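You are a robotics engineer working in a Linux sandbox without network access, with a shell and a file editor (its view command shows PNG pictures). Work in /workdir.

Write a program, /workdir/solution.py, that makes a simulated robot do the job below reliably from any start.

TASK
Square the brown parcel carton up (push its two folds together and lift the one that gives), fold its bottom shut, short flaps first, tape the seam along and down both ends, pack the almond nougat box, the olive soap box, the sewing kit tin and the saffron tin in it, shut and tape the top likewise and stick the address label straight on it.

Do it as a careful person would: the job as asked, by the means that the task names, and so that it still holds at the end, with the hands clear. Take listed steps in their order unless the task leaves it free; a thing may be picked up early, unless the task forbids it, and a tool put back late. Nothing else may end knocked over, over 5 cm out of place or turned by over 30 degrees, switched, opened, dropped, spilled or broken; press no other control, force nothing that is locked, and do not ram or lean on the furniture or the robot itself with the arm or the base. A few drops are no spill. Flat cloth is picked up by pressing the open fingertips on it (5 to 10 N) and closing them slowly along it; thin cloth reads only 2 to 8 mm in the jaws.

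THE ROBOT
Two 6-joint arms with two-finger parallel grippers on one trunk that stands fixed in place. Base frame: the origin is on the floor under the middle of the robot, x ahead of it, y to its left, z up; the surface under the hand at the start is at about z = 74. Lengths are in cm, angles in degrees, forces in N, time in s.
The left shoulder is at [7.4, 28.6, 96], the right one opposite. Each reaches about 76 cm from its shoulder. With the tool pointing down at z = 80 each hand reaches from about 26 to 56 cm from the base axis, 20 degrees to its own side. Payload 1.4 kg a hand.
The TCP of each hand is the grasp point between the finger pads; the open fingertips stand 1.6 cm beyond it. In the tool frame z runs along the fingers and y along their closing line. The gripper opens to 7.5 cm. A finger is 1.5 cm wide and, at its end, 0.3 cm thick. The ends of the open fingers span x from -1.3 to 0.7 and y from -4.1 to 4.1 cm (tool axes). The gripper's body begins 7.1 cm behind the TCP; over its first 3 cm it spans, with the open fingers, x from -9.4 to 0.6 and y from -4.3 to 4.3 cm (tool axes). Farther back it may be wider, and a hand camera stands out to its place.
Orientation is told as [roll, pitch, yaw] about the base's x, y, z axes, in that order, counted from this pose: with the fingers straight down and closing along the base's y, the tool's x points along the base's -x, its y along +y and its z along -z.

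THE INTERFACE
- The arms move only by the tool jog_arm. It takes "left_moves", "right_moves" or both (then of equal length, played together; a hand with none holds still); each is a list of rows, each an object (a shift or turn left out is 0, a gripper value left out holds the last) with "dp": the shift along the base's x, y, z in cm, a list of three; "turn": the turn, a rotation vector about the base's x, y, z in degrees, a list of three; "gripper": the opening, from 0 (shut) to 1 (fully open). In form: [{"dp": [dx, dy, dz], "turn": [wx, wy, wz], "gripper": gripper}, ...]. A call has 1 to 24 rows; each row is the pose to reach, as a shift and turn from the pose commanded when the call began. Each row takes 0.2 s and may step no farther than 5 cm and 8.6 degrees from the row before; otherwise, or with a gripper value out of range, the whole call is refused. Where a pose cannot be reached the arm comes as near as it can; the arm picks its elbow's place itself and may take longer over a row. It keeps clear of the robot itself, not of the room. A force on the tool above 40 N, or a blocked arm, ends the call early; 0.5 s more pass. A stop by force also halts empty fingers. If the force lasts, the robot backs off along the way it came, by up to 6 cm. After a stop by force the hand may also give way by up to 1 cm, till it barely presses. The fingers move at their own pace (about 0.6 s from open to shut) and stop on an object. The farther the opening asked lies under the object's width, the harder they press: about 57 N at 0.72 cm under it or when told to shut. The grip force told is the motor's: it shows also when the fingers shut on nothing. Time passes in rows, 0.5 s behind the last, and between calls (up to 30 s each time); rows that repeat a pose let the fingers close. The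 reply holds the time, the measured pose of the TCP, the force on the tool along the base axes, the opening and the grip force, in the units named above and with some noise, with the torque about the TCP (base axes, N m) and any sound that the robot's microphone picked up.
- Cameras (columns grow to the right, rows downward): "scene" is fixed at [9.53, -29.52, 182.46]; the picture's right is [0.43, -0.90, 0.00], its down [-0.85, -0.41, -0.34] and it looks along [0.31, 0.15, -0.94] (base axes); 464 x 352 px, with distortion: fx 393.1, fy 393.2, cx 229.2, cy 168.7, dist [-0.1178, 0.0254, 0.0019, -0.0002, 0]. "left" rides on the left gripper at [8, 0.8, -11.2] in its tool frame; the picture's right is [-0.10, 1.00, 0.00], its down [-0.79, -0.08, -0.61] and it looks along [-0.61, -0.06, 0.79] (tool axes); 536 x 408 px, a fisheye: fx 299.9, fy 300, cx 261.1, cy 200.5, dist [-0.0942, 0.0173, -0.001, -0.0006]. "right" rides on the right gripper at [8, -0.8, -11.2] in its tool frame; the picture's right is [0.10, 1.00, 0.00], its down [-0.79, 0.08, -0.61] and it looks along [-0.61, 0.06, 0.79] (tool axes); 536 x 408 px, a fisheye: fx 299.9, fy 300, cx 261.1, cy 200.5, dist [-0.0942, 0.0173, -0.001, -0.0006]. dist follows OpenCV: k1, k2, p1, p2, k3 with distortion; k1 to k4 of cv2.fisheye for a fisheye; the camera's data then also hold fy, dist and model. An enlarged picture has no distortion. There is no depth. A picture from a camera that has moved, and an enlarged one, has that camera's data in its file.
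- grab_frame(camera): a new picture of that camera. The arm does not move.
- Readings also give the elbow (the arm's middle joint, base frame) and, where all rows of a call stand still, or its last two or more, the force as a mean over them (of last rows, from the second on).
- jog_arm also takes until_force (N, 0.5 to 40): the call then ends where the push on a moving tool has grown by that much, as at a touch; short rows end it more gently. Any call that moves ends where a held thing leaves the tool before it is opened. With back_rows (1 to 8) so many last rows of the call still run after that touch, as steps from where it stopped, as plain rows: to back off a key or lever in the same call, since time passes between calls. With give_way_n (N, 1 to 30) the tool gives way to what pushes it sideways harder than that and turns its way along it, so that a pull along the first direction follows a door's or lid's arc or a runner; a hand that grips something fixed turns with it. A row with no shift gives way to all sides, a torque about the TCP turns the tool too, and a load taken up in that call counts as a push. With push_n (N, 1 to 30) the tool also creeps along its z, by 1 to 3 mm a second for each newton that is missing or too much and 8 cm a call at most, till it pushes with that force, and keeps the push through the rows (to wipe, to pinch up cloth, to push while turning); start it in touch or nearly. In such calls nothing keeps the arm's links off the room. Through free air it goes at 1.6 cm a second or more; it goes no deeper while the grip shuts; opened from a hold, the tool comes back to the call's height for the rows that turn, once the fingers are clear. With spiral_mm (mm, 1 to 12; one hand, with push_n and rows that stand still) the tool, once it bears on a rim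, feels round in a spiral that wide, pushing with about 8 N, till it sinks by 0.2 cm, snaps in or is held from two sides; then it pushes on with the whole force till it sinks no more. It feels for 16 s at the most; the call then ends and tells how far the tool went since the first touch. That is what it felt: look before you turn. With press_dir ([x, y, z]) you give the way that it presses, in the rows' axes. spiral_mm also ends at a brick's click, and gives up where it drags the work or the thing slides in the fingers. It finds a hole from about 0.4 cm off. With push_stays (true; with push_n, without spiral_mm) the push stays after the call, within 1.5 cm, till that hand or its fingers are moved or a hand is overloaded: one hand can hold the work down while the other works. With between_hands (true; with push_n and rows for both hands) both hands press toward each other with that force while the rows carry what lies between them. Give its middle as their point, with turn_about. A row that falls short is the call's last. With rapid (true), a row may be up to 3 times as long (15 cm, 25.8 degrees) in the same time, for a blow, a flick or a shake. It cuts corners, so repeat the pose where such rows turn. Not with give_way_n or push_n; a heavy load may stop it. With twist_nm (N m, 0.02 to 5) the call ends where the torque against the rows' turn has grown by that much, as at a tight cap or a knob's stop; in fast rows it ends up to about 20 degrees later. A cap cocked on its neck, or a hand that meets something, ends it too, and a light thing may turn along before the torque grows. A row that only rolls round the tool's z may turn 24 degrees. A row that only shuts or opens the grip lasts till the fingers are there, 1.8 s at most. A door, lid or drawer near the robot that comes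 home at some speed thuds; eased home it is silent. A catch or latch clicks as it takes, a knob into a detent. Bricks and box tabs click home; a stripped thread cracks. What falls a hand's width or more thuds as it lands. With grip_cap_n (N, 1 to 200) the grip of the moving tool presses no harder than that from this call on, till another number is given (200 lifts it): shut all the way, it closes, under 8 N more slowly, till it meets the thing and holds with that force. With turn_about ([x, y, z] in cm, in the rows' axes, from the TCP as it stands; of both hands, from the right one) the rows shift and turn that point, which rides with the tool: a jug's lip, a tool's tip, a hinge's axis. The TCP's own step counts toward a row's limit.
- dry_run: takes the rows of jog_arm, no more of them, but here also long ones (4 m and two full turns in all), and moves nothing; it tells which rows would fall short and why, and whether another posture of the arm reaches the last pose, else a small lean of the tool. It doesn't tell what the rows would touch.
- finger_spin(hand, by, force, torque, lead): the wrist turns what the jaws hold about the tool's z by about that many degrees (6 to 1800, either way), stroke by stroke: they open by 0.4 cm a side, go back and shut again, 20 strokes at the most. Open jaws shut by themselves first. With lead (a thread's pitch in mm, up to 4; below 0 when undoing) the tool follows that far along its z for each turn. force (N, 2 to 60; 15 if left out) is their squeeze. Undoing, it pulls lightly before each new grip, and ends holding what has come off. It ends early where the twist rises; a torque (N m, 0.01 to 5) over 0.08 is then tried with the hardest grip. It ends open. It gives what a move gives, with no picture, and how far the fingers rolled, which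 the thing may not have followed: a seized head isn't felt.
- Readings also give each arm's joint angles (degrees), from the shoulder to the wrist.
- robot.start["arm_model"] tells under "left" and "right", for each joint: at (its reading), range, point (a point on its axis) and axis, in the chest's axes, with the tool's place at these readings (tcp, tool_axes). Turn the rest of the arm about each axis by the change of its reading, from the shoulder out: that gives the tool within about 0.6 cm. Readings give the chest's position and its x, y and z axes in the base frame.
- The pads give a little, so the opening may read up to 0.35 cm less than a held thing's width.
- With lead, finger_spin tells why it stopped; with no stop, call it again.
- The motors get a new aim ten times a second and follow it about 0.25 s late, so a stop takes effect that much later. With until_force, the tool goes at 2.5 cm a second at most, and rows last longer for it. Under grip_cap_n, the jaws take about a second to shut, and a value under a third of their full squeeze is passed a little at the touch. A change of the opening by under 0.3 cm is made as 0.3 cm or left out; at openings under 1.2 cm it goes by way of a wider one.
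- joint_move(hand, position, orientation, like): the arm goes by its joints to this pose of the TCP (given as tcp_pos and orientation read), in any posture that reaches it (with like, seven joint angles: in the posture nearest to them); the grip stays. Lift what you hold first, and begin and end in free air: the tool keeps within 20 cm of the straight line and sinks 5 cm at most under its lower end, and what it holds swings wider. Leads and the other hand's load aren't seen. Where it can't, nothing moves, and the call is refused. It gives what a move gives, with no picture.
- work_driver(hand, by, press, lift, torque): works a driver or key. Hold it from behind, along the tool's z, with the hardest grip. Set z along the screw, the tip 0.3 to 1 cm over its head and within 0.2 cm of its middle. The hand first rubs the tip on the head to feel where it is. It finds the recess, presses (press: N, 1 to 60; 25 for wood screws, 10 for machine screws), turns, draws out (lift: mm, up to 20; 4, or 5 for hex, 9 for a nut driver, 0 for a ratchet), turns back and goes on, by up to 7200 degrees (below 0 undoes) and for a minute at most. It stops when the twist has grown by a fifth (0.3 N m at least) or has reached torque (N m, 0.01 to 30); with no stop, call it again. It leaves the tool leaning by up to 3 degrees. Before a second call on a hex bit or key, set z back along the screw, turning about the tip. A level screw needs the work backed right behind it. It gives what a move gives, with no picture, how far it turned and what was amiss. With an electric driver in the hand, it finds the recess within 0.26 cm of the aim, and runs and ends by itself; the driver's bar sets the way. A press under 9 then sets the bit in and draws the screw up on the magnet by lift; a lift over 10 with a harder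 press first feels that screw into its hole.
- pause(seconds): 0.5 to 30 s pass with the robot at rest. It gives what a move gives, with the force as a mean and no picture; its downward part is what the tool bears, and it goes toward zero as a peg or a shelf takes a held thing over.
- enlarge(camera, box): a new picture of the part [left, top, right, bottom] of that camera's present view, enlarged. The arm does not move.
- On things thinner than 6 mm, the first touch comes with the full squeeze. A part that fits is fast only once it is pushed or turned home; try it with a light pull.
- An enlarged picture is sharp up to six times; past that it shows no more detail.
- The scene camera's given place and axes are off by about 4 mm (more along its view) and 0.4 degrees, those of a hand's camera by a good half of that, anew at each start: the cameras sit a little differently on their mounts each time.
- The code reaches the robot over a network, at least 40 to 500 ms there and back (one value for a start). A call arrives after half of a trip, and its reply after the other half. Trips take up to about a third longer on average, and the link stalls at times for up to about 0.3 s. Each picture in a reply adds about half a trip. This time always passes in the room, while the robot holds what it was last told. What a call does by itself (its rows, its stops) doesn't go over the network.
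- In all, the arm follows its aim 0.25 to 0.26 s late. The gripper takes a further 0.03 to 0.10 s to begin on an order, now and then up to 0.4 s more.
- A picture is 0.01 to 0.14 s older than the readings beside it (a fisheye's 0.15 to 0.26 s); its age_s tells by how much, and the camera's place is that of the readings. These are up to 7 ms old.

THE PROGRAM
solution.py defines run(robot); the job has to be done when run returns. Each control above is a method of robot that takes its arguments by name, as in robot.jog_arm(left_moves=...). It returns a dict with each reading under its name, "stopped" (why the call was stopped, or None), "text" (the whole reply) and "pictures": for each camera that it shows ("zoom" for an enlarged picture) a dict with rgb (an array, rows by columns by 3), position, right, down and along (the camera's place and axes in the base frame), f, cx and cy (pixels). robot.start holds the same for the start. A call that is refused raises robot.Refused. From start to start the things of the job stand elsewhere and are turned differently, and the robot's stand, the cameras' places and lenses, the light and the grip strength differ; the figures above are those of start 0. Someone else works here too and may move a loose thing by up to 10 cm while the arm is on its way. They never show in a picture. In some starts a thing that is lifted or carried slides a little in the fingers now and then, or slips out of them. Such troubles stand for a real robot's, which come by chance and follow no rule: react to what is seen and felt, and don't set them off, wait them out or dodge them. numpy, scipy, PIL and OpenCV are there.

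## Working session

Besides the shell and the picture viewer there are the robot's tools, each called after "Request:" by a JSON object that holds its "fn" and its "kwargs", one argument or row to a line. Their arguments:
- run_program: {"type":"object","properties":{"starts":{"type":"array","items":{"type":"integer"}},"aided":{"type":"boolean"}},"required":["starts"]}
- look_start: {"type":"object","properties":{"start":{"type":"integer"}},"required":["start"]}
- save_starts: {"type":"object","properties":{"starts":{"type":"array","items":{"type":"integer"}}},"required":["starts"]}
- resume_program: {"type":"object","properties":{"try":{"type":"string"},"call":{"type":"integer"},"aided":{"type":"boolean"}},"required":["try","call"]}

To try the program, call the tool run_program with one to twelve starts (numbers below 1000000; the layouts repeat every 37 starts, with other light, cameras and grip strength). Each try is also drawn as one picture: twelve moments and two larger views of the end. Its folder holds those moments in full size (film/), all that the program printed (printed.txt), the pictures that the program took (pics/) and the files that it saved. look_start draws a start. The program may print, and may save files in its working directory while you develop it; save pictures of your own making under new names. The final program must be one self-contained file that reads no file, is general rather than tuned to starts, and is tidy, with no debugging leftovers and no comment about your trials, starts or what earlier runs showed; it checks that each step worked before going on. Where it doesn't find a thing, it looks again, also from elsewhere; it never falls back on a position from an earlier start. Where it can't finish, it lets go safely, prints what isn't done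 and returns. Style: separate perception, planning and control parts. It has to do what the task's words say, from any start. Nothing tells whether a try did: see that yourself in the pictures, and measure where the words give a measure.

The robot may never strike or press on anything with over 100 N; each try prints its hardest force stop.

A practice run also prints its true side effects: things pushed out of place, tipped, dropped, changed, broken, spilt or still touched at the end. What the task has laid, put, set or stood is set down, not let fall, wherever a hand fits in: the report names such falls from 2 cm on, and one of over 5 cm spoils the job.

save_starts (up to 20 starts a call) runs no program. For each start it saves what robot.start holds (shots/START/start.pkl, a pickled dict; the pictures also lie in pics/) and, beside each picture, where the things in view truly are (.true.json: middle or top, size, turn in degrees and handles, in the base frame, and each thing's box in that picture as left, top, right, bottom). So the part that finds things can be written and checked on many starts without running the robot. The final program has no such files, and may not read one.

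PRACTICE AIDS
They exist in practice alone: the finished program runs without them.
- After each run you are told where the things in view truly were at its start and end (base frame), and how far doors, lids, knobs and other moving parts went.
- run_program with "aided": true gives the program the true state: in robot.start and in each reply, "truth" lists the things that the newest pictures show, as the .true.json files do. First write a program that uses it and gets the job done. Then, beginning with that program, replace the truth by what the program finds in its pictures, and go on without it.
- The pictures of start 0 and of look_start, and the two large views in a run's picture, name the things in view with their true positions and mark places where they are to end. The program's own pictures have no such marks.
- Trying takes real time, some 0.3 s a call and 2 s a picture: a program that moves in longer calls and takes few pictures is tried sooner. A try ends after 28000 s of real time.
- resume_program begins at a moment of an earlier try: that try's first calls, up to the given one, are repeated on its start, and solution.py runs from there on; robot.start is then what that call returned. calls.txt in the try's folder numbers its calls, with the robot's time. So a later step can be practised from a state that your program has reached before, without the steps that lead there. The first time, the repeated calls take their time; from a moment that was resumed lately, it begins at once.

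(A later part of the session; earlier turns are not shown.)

```bash
cd /workdir; cat prog/d_strokes.py
```

```text
def around(room, carton, without=(), balls=None):
    """Obstacles with the carton at another place or folded otherwise."""
    return Obstacles(room.blocks(("carton", *without)) + carton.blocks(without), balls)


def tool_options(yaw=0.0, lean=10.0, side=0.0):
    """Tool orientations as (cost, rotation); the nearer to the one named, the cheaper."""
    return [(abs(dy) / 120 + abs(dl) / 80 + abs(ds) / 80, down(yaw + dy, lean + dl, side + ds))
            for dy in (0, -15, 15, -30, 30, -50, 50, -75, 75) for dl in (0, -15, 15, 30, 45)
            for ds in (0, -10, 10, -25, 25, -45, 45) if abs(side + ds) <= 65 and lean + dl <= 80]


CAMERA_PLACE = vec(8, 0, -11.2)


def viewing(target, distance, bearing, pitch):
    """TCP pose whose camera sees the target, past the fingertips, from this distance, bearing and pitch."""
    along = heading(bearing) * cosd(pitch) - EZ * sind(pitch)
    R = down(bearing, 72 - pitch)
    return pose(np.asarray(target, float) - distance * along - R @ CAMERA_PLACE, R)


# --------------------------------------------------------------------------------------
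# Squaring the flat carton up
# --------------------------------------------------------------------------------------

def opened(left, angle):
    """The right fold of a carton that lies with its left fold here and is opened by this angle."""
    return left + vec(0, -24 - 17 * cosd(angle), 17 * sind(angle) + 0.5)


def reaching(hand, point, yaw=0.0, side=0.0, least=6.0):
    """Fingers as nearly down as the arm allows with its fingertips at this point."""
    leans = np.arange(least, 60, 2.0)
    spares = [min(reach(hand, tip_at(point, down(yaw, lean, side))), 9.0) for lean in leans]
    return down(yaw, leans[np.argmax(spares)], side)


def squeezing(left, right, force, yaw=0.0, leans=(0, 0), down_forces=(2, 0)):
    """Commands that push the folds at these points together."""
    way, commands = unit(right - left), {}
    for hand, fold, lean, bearing in zip(HANDS, (left, right), leans, down_forces):
        point = fold + 0.4 * MIRROR[hand] * way
        T = tip_at(point, reaching(hand, point, yaw, MIRROR[hand] * lean))
        commands[hand] = pressing(hand, T, -MIRROR[hand] * force * way - bearing * EZ, point)
    return commands


def beside_folds(flat, offset, z):
    """Poses with the fingertips just outside the flat carton's folds, off their middles by offset."""
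    left = apply(flat, (offset, FLAT / 2 + 1.3, z))
    return squeezing(left, left - (FLAT + 2.6) * flat[:3, 1], 0, yaw_of(flat[:3, 0]), down_forces=(0, 0))


def plan_fold_hold(room, flat):
    """How far off the middle of the folds the fingers find most room."""
    obstacles = Obstacles(room.blocks(("table", "flat")))
    return max((0, -1.5, 1.5, -3, 3), key=lambda offset: -abs(offset) / 6 + min(1.0, *(
        margin(Body(hand), [(T, obstacles)]) for hand, T in beside_folds(flat, offset, 0).items())))


def unfolding(left, angle, force):
    """Commands that follow the carton as it opens; the right hand ends by pressing its corner over."""
    right = opened(left, angle)
    way = unit(right - left)
    behind = left + 0.4 * EY + np.interp(angle, (35, 50), (0, 1.3)) * EZ
    R = reaching("right", right, 0, np.interp(angle, (28, 50, 100, 150), (-8, 3, -35, -35)), 8 + min(angle, 100) / 10)
    return {"left": pressing("left", tip_at(behind, reaching("left", behind, 0, -np.interp(angle, (40, 100), (29, 48)))),
                             force * way - np.interp(angle, (30, 40), (1.5, 0)) * EZ, behind),
            "right": pressing("right", pose(right - R @ vec(-0.3, 0.6, 0), R),
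                              -force * way - np.interp(angle, (80, 100), (0, 3)) * EZ, right)}


def squaring_places(room):
    """Where the left fold lies while the carton is popped open, and while it is pressed over."""
    obstacles = Obstacles(room.blocks(("table", "flat")))

    def rating(x, y, outline):
        section = np.vstack([np.linspace(a, b, 6) for a, b in zip(outline, outline[1:])])
        balls = np.array([(x + dx, y + dy, TABLE + z, 0) for dy, z in section for dx in np.linspace(-13.5, 13.5, 7)])
        return min(obstacles.gap(balls), 2.5) - max(room.near_edge + 6 - x, 0)

    xs, ys = np.arange(34.0, 50), np.arange(-12.0, 24)
    over, popping = [(12, 12), (0, 0), (-24, 0), (-34, 12)], [(9, 5), (4, 0), (0, 0), (-24, 0), (-42, 6)]
    x, end = max(itertools.product(xs, ys), key=lambda p: rating(*p, over) - abs(p[0] - 41) / 8 - abs(p[1] - 10) / 15)
    start = max(ys[ys < end + 9], key=lambda y: rating(x, y, popping) - abs(y - 18) / 15)
    return vec(x, start, TABLE), vec(x, end, TABLE)


# --------------------------------------------------------------------------------------
# Moving the carton
# --------------------------------------------------------------------------------------

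def glide(carton, place, count):
    """The carton on its way to another place, always just on the table."""
    return [carton.moved(between) for between in np.linspace(carton.place, place, count)]


def flap_hold(carton, slant, along, flip, tip=0.0, off=0.0):
    """TCP pose at the far upper flap; the hand may slant along the flap and tip outward from it."""
    R = rot(EY, tip) @ tool_axes(-cosd(slant) * EZ - sind(slant) * EY, flip * EX)
    return carton.flap_frame("far", 0) @ pose((0, along, FLAP - 2.3 - max(tip, 0) / 30 + off), R)


def plan_carry(room, cartons):
    """The hand that holds the far flap, and its poses before, at and after these placings of the carton."""
    obstacles = [around(room, carton) for carton in cartons]
    tilts = [carton.place[3] for carton in cartons]

    def poses(grip, first, last):
        tips = [max(first + tilts[0] - tilt, 0) + last * max(tilt / 30 - 2, 0) for tilt in tilts]
        return ([flap_hold(cartons[0], *grip, tips[0], 5.0)] + [flap_hold(c, *grip, tip) for c, tip in zip(cartons, tips)]
                + [flap_hold(cartons[-1], *grip, last, 6.0)])

    options = [(abs(slant) / 150 + abs(along) / 12 + first / 150 - last / 40, ((slant, along, flip), first, last))
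               for slant in range(-60, 61, 10) for along in (0, 3, -3) for flip in (1, -1)
               for first in ((12, 24, 36) if tilts[0] < 45 else (0,)) for last in (0, -12)]
    choice, _ = best_of(Body("right", 6.0), options,
                        lambda choice: list(zip(poses(*choice), [obstacles[0], *obstacles, obstacles[-1]])), 1.4)
    return poses(*choice)


def end_hold(hand, R, middle, yaw, force, out=0.0):
    """Command that sets the shut fingertips on an end wall. The hand turns half as far as the carton."""
    inward = MIRROR[hand] * heading(yaw + 90)
    point = middle - inward * (LONG / 2 + 0.1 + out)
    return pressing(hand, touching(point, rot(EZ, yaw / 2) @ R, inward), force * inward + 0.04 * force * EZ, point)


def plan_end_holds(room, stations):
    """A function for both hands' commands that hold the carton by its ends at these (middle, carton) stations."""
    obstacles = [around(room, carton) for _, carton in stations]
    axes = {hand: best_of(Body(hand, tips=False), tool_options(0, 10, MIRROR[hand] * 55), lambda R: [
        (end_hold(hand, R, middle, carton.yaw, 0, out), each)
        for (middle, carton), each in zip(stations, obstacles) for out in (0, 3)], 1.2)[0] for hand in HANDS}
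    return lambda *station: {hand: end_hold(hand, axes[hand], *station) for hand in HANDS}


def outline(carton):
    """Balls along the edges of the carton's walls and flaps."""
    return np.vstack([placed(T, np.array([(0, a * half[1], b * half[2], 0) for a in np.linspace(-1, 1, 7) for b in (-1, 1)]))
                      for T, half in carton.blocks()])


def free_place(room, carton, room_wanted):
    """The place near this carton's that leaves it this much room on the table."""
    obstacles, balls = Obstacles(room.blocks(("table", "carton"))), outline(carton)

    def rating(shift):
        overhang = max(room.near_edge + 9 - carton.place[0] - shift[0], 0)
        return min(obstacles.gap(balls + vec(*shift, 0, 0)), room_wanted) - overhang - np.hypot(*shift) / 5

    return carton.place + vec(*max(itertools.product(range(-6, 7), repeat=2), key=rating), 0, 0)


# --------------------------------------------------------------------------------------
# Folding flaps
# --------------------------------------------------------------------------------------

def crease_force(side, angle, rest=-5.0):
    """The force near a flap's tip that bends it to this angle, if left alone it stands at rest."""
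    torque = np.interp(angle, (12, 90), (2.1, 2.45)) * (LONG + SHORT - SIDES[side][1])
    return torque * np.clip((angle - rest) / (17 if rest < 10 else 28), 0, 1) / np.interp(angle, (50, 100), (7.2, 6.3))


def pointing(carton, side, turn, skew, lean):
    """Tool orientation at a flap: turned about the fingers, skewed along the crease and leaning inward."""
    inward = -carton.outward(side)
    return rot(np.cross(inward, EZ), lean) @ rot(inward, skew) @ down(yaw_of(inward) + turn)


def creasing(carton, hand, side, style, angle, force=0.0, low=False):
    """Command to press on a flap at this angle, near its tip or low. The style is an early and a late pointing."""
    early, late = np.reshape(style, (2, 3))
    turn, skew, lean = early + np.interp(angle, (15, 85), (0, 1)) * (late - early)
    lean -= np.interp(angle, (90, 150), (0, max(lean - 12, 0)))
    frame = carton.flap_frame(side, angle)
    point = apply(frame, (CARD / 2, 0, 4.0 if low else np.interp(angle, (50, 100), (7.2, 6.3))))
    T = touching(point, pointing(carton, side, turn, skew, lean), -frame[:3, 0])
    return pressing(hand, T, -force * frame[:3, 0] + 0.3 * (0 < angle < 80) * frame[:3, 2], point)


def plan_creasing(room, sides, first, last):
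    """A style for each hand with which the two fold their flaps from one angle to the other."""
    carton = room.carton
    stations = [(first, False), (max(first, 5), first < 0), (15, False)] + [(a, False) for a in np.linspace(50, last, 4)]
    blocks = [room.blocks(sides.values() if angle > 0 else ()) for angle, _ in stations]

    def cost(hand, style):
        flank = apply(inv(carton.flap_frame(sides[hand], 5)) @ creasing(carton, hand, sides[hand], 2 * style, 5, 0, True),
                      finger_balls(0, False)[:, :3])
        rubs = np.maximum(0.3 - flank[flank[:, 2] < FLAP + 1, 0], 0).max(initial=0)
        return abs(style[0]) / 200 + abs(style[1]) / 90 + (45 - style[2]) / 120 + 2 * rubs

    styles = list(itertools.product(range(-100, 101, 20), (0, -12, 12, -25, 25, -40, 40), (45, 35, 22)))
    options, plans = {hand: [(cost(hand, style), style) for style in styles] for hand in HANDS}, []
    for order in (HANDS, HANDS[::-1]):
        chosen, least, balls = {}, 99.0, [None] * len(stations)
        for hand in order:
            def poses(style, share):
                return [creasing(carton, hand, sides[hand], style, angle, share * crease_force(sides[hand], angle), low)
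                        for angle, low in stations]

            body, obstacles = Body(hand, tips=False), [Obstacles(*pair) for pair in zip(blocks, balls)]
            early = best_of(body, options[hand], lambda style: list(zip(poses(2 * style, 0.25), obstacles))[:3])[0]
            lates = [(abs(turn) / 250 + abs(turn - early[0]) / 300 + abs(skew) / 90 + (35 - lean) / 150, early + (turn, skew, lean))
                     for turn in range(early[0] - 60, early[0] + 61, 20) for skew in (0, -12, 12, -25, 25) for lean in (35, 15, 0)]
            chosen[hand], spare = best_of(body, lates, lambda style: list(zip(poses(style, 0.25), obstacles))[3:])
            least, balls = min(least, spare), [body.at(T) for T in poses(chosen[hand], 1)]
        plans.append((least, chosen))
    return max(plans, key=lambda plan: plan[0])[1]


def twisting(carton, side, grip, angle, torque=0.0, off=0.0):
    """Command for the right hand to pinch a long flap from the carton's right end and turn it in."""
    slant, along, lever = grip
    frame = carton.flap_frame(side, angle)
    out, up, on = frame[:3, 0], frame[:3, 2], carton.T[:3, 1]
    R = tool_axes(sind(slant) * on - cosd(slant) * up, out if side == "near" else -out)
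    T = pose(frame[:3, 3] + along * on + lever * up, R) @ pose((0, 0, -off))
    return exerting("right", T, [(torque * out, frame[:3, 3]), (-torque * out, frame[:3, 3] + up)])


def plan_twisting(room, side, last, balls):
    """The grip on a long flap that keeps the right hand clear of the room and of the left arm."""
    obstacles = Obstacles(room.blocks((side,)), balls)
    options = [(abs(slant - 60) / 100 + abs(along + 7) / 10 + (6 - lever) / 6, (slant, along, lever))
               for slant in range(40, 91, 10) for along in (-6, -8, -10) for lever in (6, 5, 4)]
    return best_of(Body("right", 2.0), options, lambda grip: [
        (twisting(room.carton, side, grip, angle, off=off), obstacles)
        for angle, off in ((0, 6), (0, 0), (30, 0), (last, 0), (0.6 * last, 6))], 2.0)[0]


def holding(carton, style, force=0.0):
    """Command for the left hand to keep the left short flap under the long ones."""
    frame = carton.flap_frame("left", 100)
    return pushing("left", apply(frame, (CARD / 2, 0, style[3])), pointing(carton, "left", *style[:3]), -frame[:3, 0], force)


def plan_holding(room, last):
    """The style of that hold which leaves most room to the long flaps as they are turned in."""
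    stages = [around(room, room.carton.folded(near=angle, far=angle), ("left", "right")) for angle in (0, 30, last)]
    options = [(abs(turn) / 200 + abs(skew) / 100 + abs(lean - 35) / 100 + (6 - lever) / 8, (turn, skew, lean, lever))
               for turn in range(-60, 61, 15) for skew in (0, -10, 10) for lean in (10, 20, 35, 45, 55) for lever in (6, 4.5)]
    return best_of(Body("left", tips=False), options, lambda style: [(holding(room.carton, style), each) for each in stages])[0]


# --------------------------------------------------------------------------------------
# Taping. The tape runs along the carton's -y: up the first wall, over the top, down the last wall
# --------------------------------------------------------------------------------------

UPRIGHT_GRIP = pose((-10.8, -1.7, -1.2), rot(EY, -9))

# Stations of the roller: (along, drop below the top, face, the gun's tilt, force, distance off the surface)
FIRST_WALL, ON_TOP, LAST_WALL = -90, 0, 90
BEFORE_FIRST, BEFORE_LAST = (-END, 5.5, FIRST_WALL, -43, 0, 2.5), (END, 3.2, LAST_WALL, 47, 0, 2)
UP_FIRST_WALL = [(-END, 5.5, FIRST_WALL, -43, 5), (-END, 0.5, FIRST_WALL, -43, 5)]
ONTO_TOP = [(-END, -1, FIRST_WALL, -42, 4), (-END, -2.5, FIRST_WALL, -38, 1), (-11.3, 0, ON_TOP, -34, 0, 1), (-11.3, 0, ON_TOP, -32, 6)]
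FIRST_HALF = [(-3, 0, ON_TOP, -22, 6)]
SECOND_HALF = [(3, 0, ON_TOP, 5, 6), (9, 0, ON_TOP, 36, 6), (END - 0.6, 0, ON_TOP, 45, 5)]
OFF_TOP = [(END, 0, ON_TOP, 47, 0, 0.5), (END, -1.5, LAST_WALL, 47, 0, 2)]
DOWN_LAST_WALL = [(END, 3.2, LAST_WALL, 47, 5), (END, 0.9, LAST_WALL, 47, 5), (END, 5.5, LAST_WALL, 47, 5)]
CUT = [(END, 5, LAST_WALL, 26, 4), (END, 4, LAST_WALL, 28, 0, 2.5), (END, -9, LAST_WALL, 15, 0, 2.5)]
FIRST_LEG = [BEFORE_FIRST, UP_FIRST_WALL[0], ONTO_TOP[0], ONTO_TOP[-1], *FIRST_HALF]
LAST_LEG = [*FIRST_HALF, *SECOND_HALF, OFF_TOP[-1], BEFORE_LAST, DOWN_LAST_WALL[-1], CUT[-1]]


def seam_station(carton, along, drop, face, tilt, force=0.0, off=0.0):
    """Gun pose with the roller on the seam's line, and the force with which it presses there."""
    ahead = -carton.T[:3, 1]
    normal = cosd(face) * EZ + sind(face) * ahead
    centre = apply(carton.T, (0, -along, TOP - drop)) + (ROLLER_RADIUS + off) * normal
    x, y = -cosd(tilt) * EZ - sind(tilt) * ahead, -cosd(tilt) * ahead + sind(tilt) * EZ
    return pose(centre, np.column_stack([x, y, np.cross(x, y)])) @ pose(-ROLLER), -force * normal


def rolling(carton, grip, *station):
    """Command for the left hand, which holds the gun with this grip, to press the roller on at a station."""
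    gun, push = seam_station(carton, *station)
    return exerting("left", gun @ grip, [(GUN_WEIGHT * EZ, apply(gun, GUN_MIDDLE)), (push, apply(gun, ROLLER))])


def seam_hold(carton, along, style, force=0.0, off=0.0):
    """Command for the open right hand to press both long flaps down."""
    turn, lean = style
    R = rot(carton.T[:3, 0], lean) @ down(carton.yaw + 90 + turn)
    return pushing("right", apply(carton.T, (0, -along, TOP + off)), R, -EZ, force)


def edge_hold(carton, along, R, force=0.0, off=0.0):
    """Command for the shut right hand to hold the carton down beside the tape."""
    return pushing("right", apply(carton.T, (SHORT / 2 - 2, -along, TOP + off)), R, -EZ, force)


def gun_arm(grip):
    return Body("left", HANDLE_WIDTH, placed(inv(grip), GUN_BODY), tips=False)


def gun_sweep(carton, grip, stations):
    """Balls of the left arm and the gun at these stations, and of the arm as it is commanded there."""
    gun, bare = gun_arm(grip), Body("left", HANDLE_WIDTH, tips=False)
    return np.vstack([gun.at(seam_station(carton, *station)[0] @ grip) for station in stations]
                     + [bare.at(rolling(carton, grip, *station)) for station in stations])


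def plan_taping(room, carton, grip):
    """How the right hand holds the shut carton for the first and for the last leg of the tape."""
    first, last = (Obstacles(room.blocks(("carton",)), gun_sweep(carton, grip, leg)) for leg in (FIRST_LEG, LAST_LEG))
    options = [(abs(along - 3) / 8 + abs(lean - 30) / 80 + abs(turn) / 400, (along, (turn, lean)))
               for along in (1, 3, 5, 7) for lean in (0, 15, 30, 45) for turn in (0, 180)]
    seam = best_of(Body("right", 7.5), options, lambda hold: [
        (seam_hold(carton, *hold, force, off), first) for force, off in ((0, 8), (0, 0), (12, 0))])[0]
    options = [(cost + abs(along) / 12, (along, R)) for along in (0, -4, 4, 7) for cost, R in tool_options(20, 20, 45)]
    edge = best_of(Body("right"), options, lambda hold: [
        (edge_hold(carton, *hold, force, off), last) for force, off in ((0, 3), (0, 0), (12, 0))])[0]
    return seam, edge


def work_spot(room, lower):
    """Where the carton, with its lower flaps as given, has most room to be folded and taped."""
    gripping = block(room.poses["gun"] @ pose(HANDLE + 14 * EZ), (20, 11, 20))
    standing = Obstacles(room.blocks(("table", "carton")) + [gripping])
    taping, arm = Obstacles(room.blocks(("carton", "gun"))), gun_arm(UPRIGHT_GRIP)
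    edges = outline(Carton((0, 0, 0, 90), 60, lower))
    ends = (BEFORE_FIRST, UP_FIRST_WALL[0], ONTO_TOP[0], OFF_TOP[-1], BEFORE_LAST, DOWN_LAST_WALL[-1], CUT[-1])
    holds = ((0, down(30, 20, 65)), (7, down(30, 40, 30)))

    def spares(place):
        yield standing.gap(placed(level(*place[:2], 0, place[2]), edges)) - 0.5
        carton = Carton(place, 90, lower)
        for station in ends:
            yield margin(arm, [(seam_station(carton, *station)[0] @ UPRIGHT_GRIP, taping)]) - 0.5
            yield reach("left", rolling(carton, UPRIGHT_GRIP, *station)) / 3
        sweep = gun_sweep(carton, UPRIGHT_GRIP, ends[3:6])
        yield 1 + max(arms_gap(sweep, Body("right").at(edge_hold(carton, *hold, 12))) for hold in holds)

    def cost(place):
        x, y, yaw, _ = place
        overhang = max(room.near_edge + 13 - x, 0)
        return overhang / 3 + abs(x - 42) / 8 + max(x - 44, 0) / 8 + abs(y - 2) / 20 + abs(yaw + 46) / 40

    score, best = -99.0, None
    for place in sorted(itertools.product(range(37, 50), range(-10, 13), range(-61, -30, 3), [90]), key=cost):
        rating = 1.5 - cost(place)
        if rating <= score:
            break
        for spare in spares(place):
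            rating = min(rating, spare - cost(place))
            if rating <= score:
                break
        if rating > score:
            score, best = rating, vec(*place)
    return best


# --------------------------------------------------------------------------------------
# Packing: two stacks, which leave the right short flap room to be folded well over
# --------------------------------------------------------------------------------------

# Where the hand lets go in the carton (across, along, above the floor, lean), and how far off its middle it may hold the good
SLOTS = {NOUGAT: (-4.0, 1.7, 0, 16), SOAP: (3.8, 1.7, 0, 16), SEWING: (-3.8, 1.9, 2.6, 15), SAFFRON: (3.7, 1.7, 3.4, 15)}
HOLDS = {NOUGAT: (0, -1, -2, -3), SOAP: (0, 1, -1, -2), SEWING: (0, -1, -2), SAFFRON: (0, -1)}


def good_grip(good, size, along, lean, turn=0.0, tilt=0.0):
    """TCP pose at a good, off its middle by along; the hand may be turned against it and tilted sideways."""
    frame = good @ pose((0, 0, 2.0 - size[2] / 2), rot(EZ, 180 * (abs(turn) > 90))) @ pose((0, along, 0))
    return frame @ pose(R=rot(EZ, wrap(turn, 180)) @ rot(EY, tilt) @ down(90, lean))


def stowing(carton, across, along, height, lean):
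    """TCP poses above, on the way to and at a slot. The hand enters amid the flaps, tilted away from the wall."""
    amid = 0.17 * lean - 0.9
    return [carton.T @ pose((x, y, z + 3.35 - WALL / 2), rot(EY, -14 * np.sign(across)) @ down(90, tipped))
            for x, y, z, tipped in ((0.4 * across, 2, 20.5, 28), (0.4 * across, amid, 12, lean),
                                    (0.7 * across, amid, 6 + height / 2, lean), (across, along, 3.5 + height * 0.7, lean),
                                    (across, along, height, lean))]


def plan_fetching(room, name):
    """Poses above and at a good with a grip that suits its slot."""
    size, good, obstacles = GOODS[name], room.poses[name], Obstacles(room.blocks((name, "table")))
    options = [(rank / 8 + abs(more) / 40 + abs(tilt) / 25 + abs(wrap(turn, 180)) / 40, (along, SLOTS[name][3] + more, turn, tilt))
               for rank, along in enumerate(HOLDS[name]) for more in (0, 10, -10, -18, 20, 30)
               for turn in (0, 180, 25, -25, 155, -155) for tilt in (0, -12, 12)]

    def fetching(choice):
        return [shifted(good_grip(good, size, *choice), up * EZ) for up in (6.5, 0)]

    return fetching(best_of(Body("right", 7.5), options, lambda choice: [(T, obstacles) for T in fetching(choice)], 1.0)[0])


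# --------------------------------------------------------------------------------------
# Labelling
# --------------------------------------------------------------------------------------

def label_grip(label, turn, flip, pitch, twist=0.0):
    """TCP pose with the jaws above and below the label's free end, from its right side by turn."""
    R = rot(EY, pitch) @ rot(EX, -twist) @ tool_axes(heading(turn), flip * EZ)
    return label @ tip_at((1.5 - LABEL[0] / 2, -1.5 * sind(turn), 0), R)


def label_place(carton, side):
    """Where the label is to lie: on a long flap, along the seam."""
    return carton.T @ pose((side * (SHORT - LABEL[1] - 1.6) / 2, 0, TOP + CARD), rot(EZ, -90))


def laying(place, turn, flip, pitch, twist, height):
    """TCP pose with the label's far end at its place and the pinched end this high."""
    length = LABEL[0] - 1.5
    ahead = length - math.sqrt(length ** 2 - min(height, 7) ** 2)
    return label_grip(place @ pose((ahead, 0, height)), turn, flip, pitch, twist)


def plan_labelling(room):
    """A grip (turn, flip) on the label, the hand's tilt at the feeder, and the flap and the tilt for laying it."""
    label, body, obstacles, plans = room.poses["label"], Body("left", 4.5), Obstacles(room.blocks()), []
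    for grip in itertools.product((0, 20, 35, 50, 65), (1, -1)):
        options = [(pitch / 45 + abs(twist) / 30, (pitch, twist)) for pitch in (0, 10, 20, 30, 40) for twist in (0, 10, 20)]
        tilt, first = best_of(body, options, lambda tilt: [
            (shifted(label_grip(label, *grip, *tilt), 0.5 * EZ - back * label[:3, 0]), obstacles) for back in (2, 4)], 1.0)
        options = [(abs(pitch - 30) / 60 + abs(twist) / 20 + side / 10, (side, pitch, twist))
                   for side in (-1, 1) for pitch in (20, 30, 40, 50) for twist in (0, 10)]
        lay, last = best_of(Body("left", 1.0, tips=False), options, lambda lay: [
            (laying(label_place(room.carton, lay[0]), *grip, *lay[1:], height), obstacles) for height in (9, 1.2)], 0.8)
        plans.append((min(first, 1.0) + 3 * min(last, 0.2) - tilt[0] / 45 - tilt[1] / 30 - grip[0] / 200, grip, tilt, lay))
    return max(plans)[1:]


def smoothing(place, R, x, y, force=0.0, off=0.0):
    """Command for the shut right hand to press on the label at this point of it."""
    return pushing("right", apply(place, (x, y, off)), R, -EZ, force)


def plan_smoothing(room, place, balls):
    """The right hand's orientation for pressing the label on while the left hand still holds its end."""
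    beside, alone = Obstacles(room.blocks(), balls), Obstacles(room.blocks())
    return best_of(Body("right", tips=False), tool_options(20, 15, 25), lambda R: [
        (smoothing(place, R, 9, 0, 0, 6), beside), (smoothing(place, R, 3.5, 0), beside),
        (smoothing(place, R, -4.5, 3), alone), (smoothing(place, R, -4.5, -3), alone)], 1.0)[0]
```

```bash
cd /workdir; cat prog/e_control.py; cat /tmp/lib.py /tmp/fake.py
```

```text
# ======================================================================================
# Control
# ======================================================================================

class Failure(Exception):
    """A step could not be done."""


def other(hand):
    return HANDS[hand == "left"]


def together(commands):
    """A list of commands for both hands as a way for each."""
    return {hand: [command[hand] for command in commands] for hand in commands[0]}


class Arms:
    """Moves the two arms and keeps track of what they were last told."""

    def __init__(self, robot, room):
        self.robot, self.room = robot, room
        self.state = dict(robot.start)
        self.aim = {hand: self.at(hand) for hand in HANDS}
        self.held = dict.fromkeys(HANDS)
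        self.weight = dict.fromkeys(HANDS)
        self.rests = {hand: rest_pose(hand) for hand in HANDS}
        self.heard = []

    def at(self, hand):
        R = Rotation.from_euler("xyz", self.state[hand + "_orientation"], degrees=True).as_matrix()
        return pose(self.state[hand + "_tcp_pos"], R @ TOOL_DOWN)

    def fingertip(self, hand):
        return apply(self.at(hand), FINGER_END.mean(axis=0))

    def span(self):
        return np.linalg.norm(self.fingertip("left") - self.fingertip("right"))

    def opening(self, hand):
        return self.state[hand + "_opening"]

    def force(self, hand):
        return vec(*self.state[hand + "_ft_force"])

    def body(self, hand, opening=None, tips=True):
        return Body(hand, self.opening(hand) if opening is None else opening, self.held[hand], tips)

    def obstacles(self, hand=None, without=()):
        """The room and, if a hand is named, the other arm as it stands."""
        balls = None if hand is None else self.body(other(hand)).at(self.at(other(hand)))
        return Obstacles(self.room.blocks(without), balls)

    def call(self, name, **arguments):
        reply = getattr(self.robot, name)(**arguments)
        self.state.update(reply)
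        self.heard += [sound.strip() for sound in (reply.get("heard") or "").split(",") if sound.strip()]
        return reply

    def look(self, camera):
        return Camera(self.call("grab_frame", camera=camera)["pictures"][camera])

    def enlarge(self, camera, box):
        return Camera(self.call("enlarge", camera=camera, box=[int(b) for b in box])["pictures"]["zoom"])

    def wait(self, seconds):
        while seconds >= 0.5:
            self.call("pause", seconds=min(seconds, 30))
            seconds -= 30

    def bearing(self, hand, T, loads=()):
        """The command that holds the hand at T with what it carries, and with these further loads."""
        carried = [] if self.weight[hand] is None else [(self.weight[hand][0] * EZ, apply(T, self.weight[hand][1]))]
        return exerting(hand, T, carried + list(loads))

    def play(self, rows, grip=None, **options):
        """Send rows of poses, as many for each hand. Returns None, or why the arms stopped short."""
        for first in range(0, len(next(iter(rows.values()))), 24):
            moves = {}
            for hand, poses in rows.items():
                A = self.aim[hand]
                jaws = {"gripper": grip[hand] / 7.5} if grip and hand in grip else {}
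                moves[hand + "_moves"] = [dict(dp=(T[:3, 3] - A[:3, 3]).tolist(),
                                               turn=rotvec(T[:3, :3] @ A[:3, :3].T).tolist(), **jaws)
                                          for T in poses[first:first + 24]]
            reply = self.call("jog_arm", **moves, **options)
            stop = reply["stopped"] or next((key for key in reply if "out of reach" in key), None)
            for hand, poses in rows.items():
                self.aim[hand] = self.bearing(hand, self.at(hand)) if stop else poses[first:first + 24][-1]
            if stop:
                return stop
        return None

    def move(self, ways, step=3.0, turn=6.0, hold=1, grip=None, **options):
        """Go through way points, a list for each hand, on straight lines and in step with each other."""
        rows = {hand: [] for hand in ways}
        last = {hand: self.aim[hand] for hand in ways}
        for k in range(max(len(way) for way in ways.values())):
            goal = {hand: way[min(k, len(way) - 1)] for hand, way in ways.items()}
            count = max(1, *(math.ceil(max(d / step, a / turn) - 1e-6) for d, a in
                             (apart(last[hand], goal[hand]) for hand in ways)))
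            for hand in ways:
                rows[hand] += [blend(last[hand], goal[hand], (i + 1) / count) for i in range(count)]
            last = goal
        return self.play({hand: rows[hand] + [last[hand]] * hold for hand in ways}, grip, **options)

    def grip(self, hand, opening, force=200, hold=2):
        self.move({hand: [self.aim[hand]]}, hold=hold, grip={hand: opening}, grip_cap_n=force)

    def holds(self, hand, width):
        """Whether the jaws stand as they would on a thing this wide."""
        return max(width - 0.45, width / 2) < self.opening(hand) < width + 0.45

    def park(self, *hands):
        goals = {hand: self.rests[hand] for hand in hands or HANDS if apart(self.aim[hand], self.rests[hand])[0] > 2}
        if goals:
            self.travel(goals)

    def travel(self, goals, grip=None, without=()):
        """Bring hands to these poses through free air, round whatever is in the way."""
        for attempt in range(3):
            stop = None
            for ways in self.schedule(goals, grip or {}, without):
                ways = {hand: [self.bearing(hand, arm_frames(hand, q)[-1]) for q in way] for hand, way in ways.items()}
                slow = any(self.weight[hand] for hand in ways)
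                stop = stop or self.move(ways, step=3.5 if slow else 4.8, turn=5.0 if slow else 7.5, grip=grip)
            if stop is None or all(np.less(apart(self.at(hand), T), (2, 6)).all() for hand, T in goals.items()):
                return self.true_up(goals)
        raise Failure("an arm cannot get to where it is needed")

    def true_up(self, goals):
        """In free air: take up what the readings still differ from these poses."""
        gaps = {hand: apart(self.at(hand), T) for hand, T in goals.items()}
        astray = [hand for hand, (distance, angle) in gaps.items() if distance > 0.7 or angle > 2.5]
        for hand in astray:
            self.aim[hand] = self.bearing(hand, self.at(hand))
        if astray:
            self.move({hand: [self.bearing(hand, goals[hand])] for hand in astray})

    def schedule(self, goals, grip, without):
        """Joint rows for the hands: together if they stay apart, else one after the other."""
        bodies = {hand: self.body(hand, max(self.opening(hand), grip.get(hand, 0))) for hand in HANDS}
        blocks, plans = self.room.blocks(without), []
        for order in itertools.permutations(goals):
            stands, ways, worst = {hand: self.at(hand) for hand in HANDS}, {}, 0.0
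            for hand in order:
                obstacles = Obstacles(blocks, bodies[other(hand)].at(stands[other(hand)]))
                nodes, lack = route(bodies[hand], stands[hand], goals[hand], obstacles)
                ways[hand] = [q for qa, qb in zip(nodes, nodes[1:]) for q in joint_line(qa, qb, 6.5)]
                stands[hand], worst = goals[hand], max(worst, lack)
            plans.append((worst, ways))
            if worst < 0.3:
                break
        ways = min(plans, key=lambda plan: plan[0])[1]
        if len(ways) == 2:
            count = max(len(way) for way in ways.values())
            even = {hand: [way[math.ceil((k + 1) * len(way) / count) - 1] for k in range(count)]
                    for hand, way in ways.items()}
            if all(arms_gap(bodies["left"].at_joints(a), bodies["right"].at_joints(b)) > 2
                   for a, b in zip(even["left"], even["right"])):
                return [even]
        return [{hand: way} for hand, way in ways.items()]
import pickle,json,glob,sys,os
for f in ('a_geom','b_things','c_see','d_plan','d_strokes','e_control','f_eyes','g_job'):
    if os.path.exists(f'/workdir/prog/{f}.py'): exec(compile(open(f'/workdir/prog/{f}.py').read(),f'/workdir/prog/{f}.py','exec'))
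np.set_printoptions(suppress=True, linewidth=200, precision=2)
def truth1(s,pat='*'):
    T={}
    for f in sorted(glob.glob(f'/workdir/shots/{s}/pics/{pat}.true.json')):
        d=json.load(open(f)); d=d if isinstance(d,list) else d.get('things',d)
        T.update({t['name'].replace('brown parcel carton ',''):t for t in d})
    return T
def truth(s):
    T={}
    if s%37==3: T['red tape gun']=dict(centre=[55.,32.5,76.9],yaw=0.)
    for k in range(s%37,200,37): T.update(truth1(k))
    T.update(truth1(s))
    return T
def start_of(s): return pickle.load(open(f'/workdir/shots/{s}/start.pkl','rb'))
def scene_of(s): return Camera(start_of(s)['pictures']['scene'])
BOUNDS={22:(17,47,57,14),10:(21,58,64.7,17),15:(19,48,60,14),35:(30,63,75,27)}
def bounds(s): return BOUNDS.get(s%37) or pickle.load(open(f'/workdir/prog/bounds/b{s%37}.pkl','rb'))
def layout(s,room=None):
    T=truth(s); room=room or Room(); room.near_edge,left,foot,end=bounds(s)
    g=T['red tape gun']; l=T['address label']; c=T['inside']; yaw=c['yaw']+90
    room.put('flat',level(*(np.r_[c['top'][:2],74]+4.5*heading(yaw)-8.5*heading(yaw+90)),yaw))
    room.put('gun',level(*g['centre'],g['yaw'])); room.put('label',level(*l['centre'],l['yaw']+90))
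    room.things.update(wall=[span((-40,left+.5,60),(120,90,170))],leaflet=leaflet_blocks(foot,end))
    room.things['rest']=[block(level(*t['centre'],t['yaw']),t['size']) for k,t in T.items() if 'size' in t and 'centre' in t and t['centre'][1]<-20 and k not in GOODS and 'leaflet' not in k and t['centre'][2]<85]
    for k in GOODS: room.put(k,level(*T[k]['centre'],T[k]['yaw']))
    return room
def why(body,q,room,without=(),balls=None):
    lim=np.minimum(q-JOINT_LOW,JOINT_HIGH-q); B=body.at_joints(q); T=arm_frames(body.hand,q)[-1]; out=[]
    items=[(k,b) for k,bs in room.things.items() if k not in without for b in bs]+([(f'c{i}',b) for i,b in enumerate(room.carton.blocks(without))] if room.carton is not None and 'carton' not in without else [])
    g,k,b=min(((Obstacles([b]).gap(B),k,b) for k,b in items),key=lambda e:e[0]); o=Obstacles([b]); i=np.argmin([o.gap(B[i:i+1]) for i in range(len(B))])
    return f'{g:.1f} {k}{np.round(apply(inv(T),B[i,:3])).astype(int).tolist()}'.replace(', ',',')
exec(open('/tmp/lib.py').read())
import inspect,time
class Fake:
    def __init__(s,n): s.start=start_of(n); s.t=0; s.o=dict(left=7.5,right=7.5)
    def jog_arm(s,left_moves=None,right_moves=None,**k):
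        a=s.arms; out={'stopped':None,'heard':'rip'}; rows={}
        for h,m in (('left',left_moves),('right',right_moves)):
            if m:
                A=a.aim[h]; rows[h]=[pose(A[:3,3]+r['dp'],from_rotvec(r['turn'])@A[:3,:3]) for r in m]; s.o[h]=m[-1].get('gripper',s.o[h]/7.5)*7.5
                T=rows[h][-1]; out.update({h+'_tcp_pos':T[:3,3],h+'_orientation':Rotation.from_matrix(T[:3,:3]@TOOL_DOWN).as_euler('xyz',degrees=True),h+'_opening':s.o[h]})
        n=len(next(iter(rows.values()))); s.t+=.2*n+.8
        st=[f.function for f in inspect.stack(0)]; free='travel' in st
        ph='/'.join([f for f in st[::-1] if f not in ('<module>','dry','jog_arm','call','play','move','grip','<lambda>','true_up','run','__init__')][-2:])
        for i in sorted({*range(0,n,3),n-1}):
            B={}
            for h in HANDS:
                T=rows[h][i] if h in rows else a.aim[h]; q,sp=joints_for(h,T); body=Body(h,s.o[h],a.held[h] if free else None,tips=free); B[h]=body.at_joints(q)
                if h not in rows: continue
                if sp<-1.9:
                    lim=np.minimum(q-JOINT_LOW,JOINT_HIGH-q); s.note(ph,h[0]+'j',sp,f"{sp:.0f} j{np.argmin(lim)+1 if lim.min()<=sp+1e-6 else 'R'}")
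                wo=('flat',) if free else ('carton','flat','table',*GOODS,'gun','label') if any(f in st for f in ('pack','take_gun','return_gun')) else ('carton','flat','table')
                g=Obstacles(a.room.blocks(wo)).gap(B[h])
                if g<-.5: s.note(ph,h[0]+'o',g,why(body,q,a.room,wo))
            g=arms_gap(B['left'],B['right'])
            if g<-.7: s.note(ph,'arms',g,f'{g:.1f}')
        return out
    def note(s,ph,k,v,txt):
        if v<s.notes.get((ph,k),(0,))[0]: s.notes[ph,k]=(v,txt)
    def pause(s,seconds): s.t+=seconds; return {}
class FArms(Arms):
    def holds(s,h,w): return True
    def bearing(s,h,T,loads=()): return T if not loads else super().bearing(h,T,loads)
    def span(s): s.k=getattr(s,'k',0)+1; return 41 if s.k<6 else 39
class FEyes:
    def __init__(s,a,n): s.a=a; s.n=n
    def survey(s): layout(s.n,s.a.room); s.a.park()
    def flat(s): return s.a.room.poses['flat']
    def carton(s,*h): s.a.park(*h); return 92
    def close_look(s,h,n): return s.a.room.poses[n]
    def sight_gun(s,g): return 1
    def grip_on_gun(s,v,g): return g
    def aim_label(s,p): return p
def dry(n):
    r=Fake(n); a=FArms(r,Room()); r.arms=a; e=FEyes(a,n); t=time.process_time(); o=f'== {n}'
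    for i,(what,step) in enumerate(STEPS):
        r.notes={}; step(a,e)
        if i in (2,4): o+=f' spot{a.room.carton.place[:3].astype(int).tolist()}'.replace(', ',',')
        o+=''.join(f' | {i}:{ph} {k} {v[1]}' for (ph,k),v in r.notes.items())
    print(o,f'| t{r.t:.0f} cpu{time.process_time()-t:.0f}',flush=True)
if __name__=='__main__':
    for n in sys.argv[1:]: dry(int(n))
```

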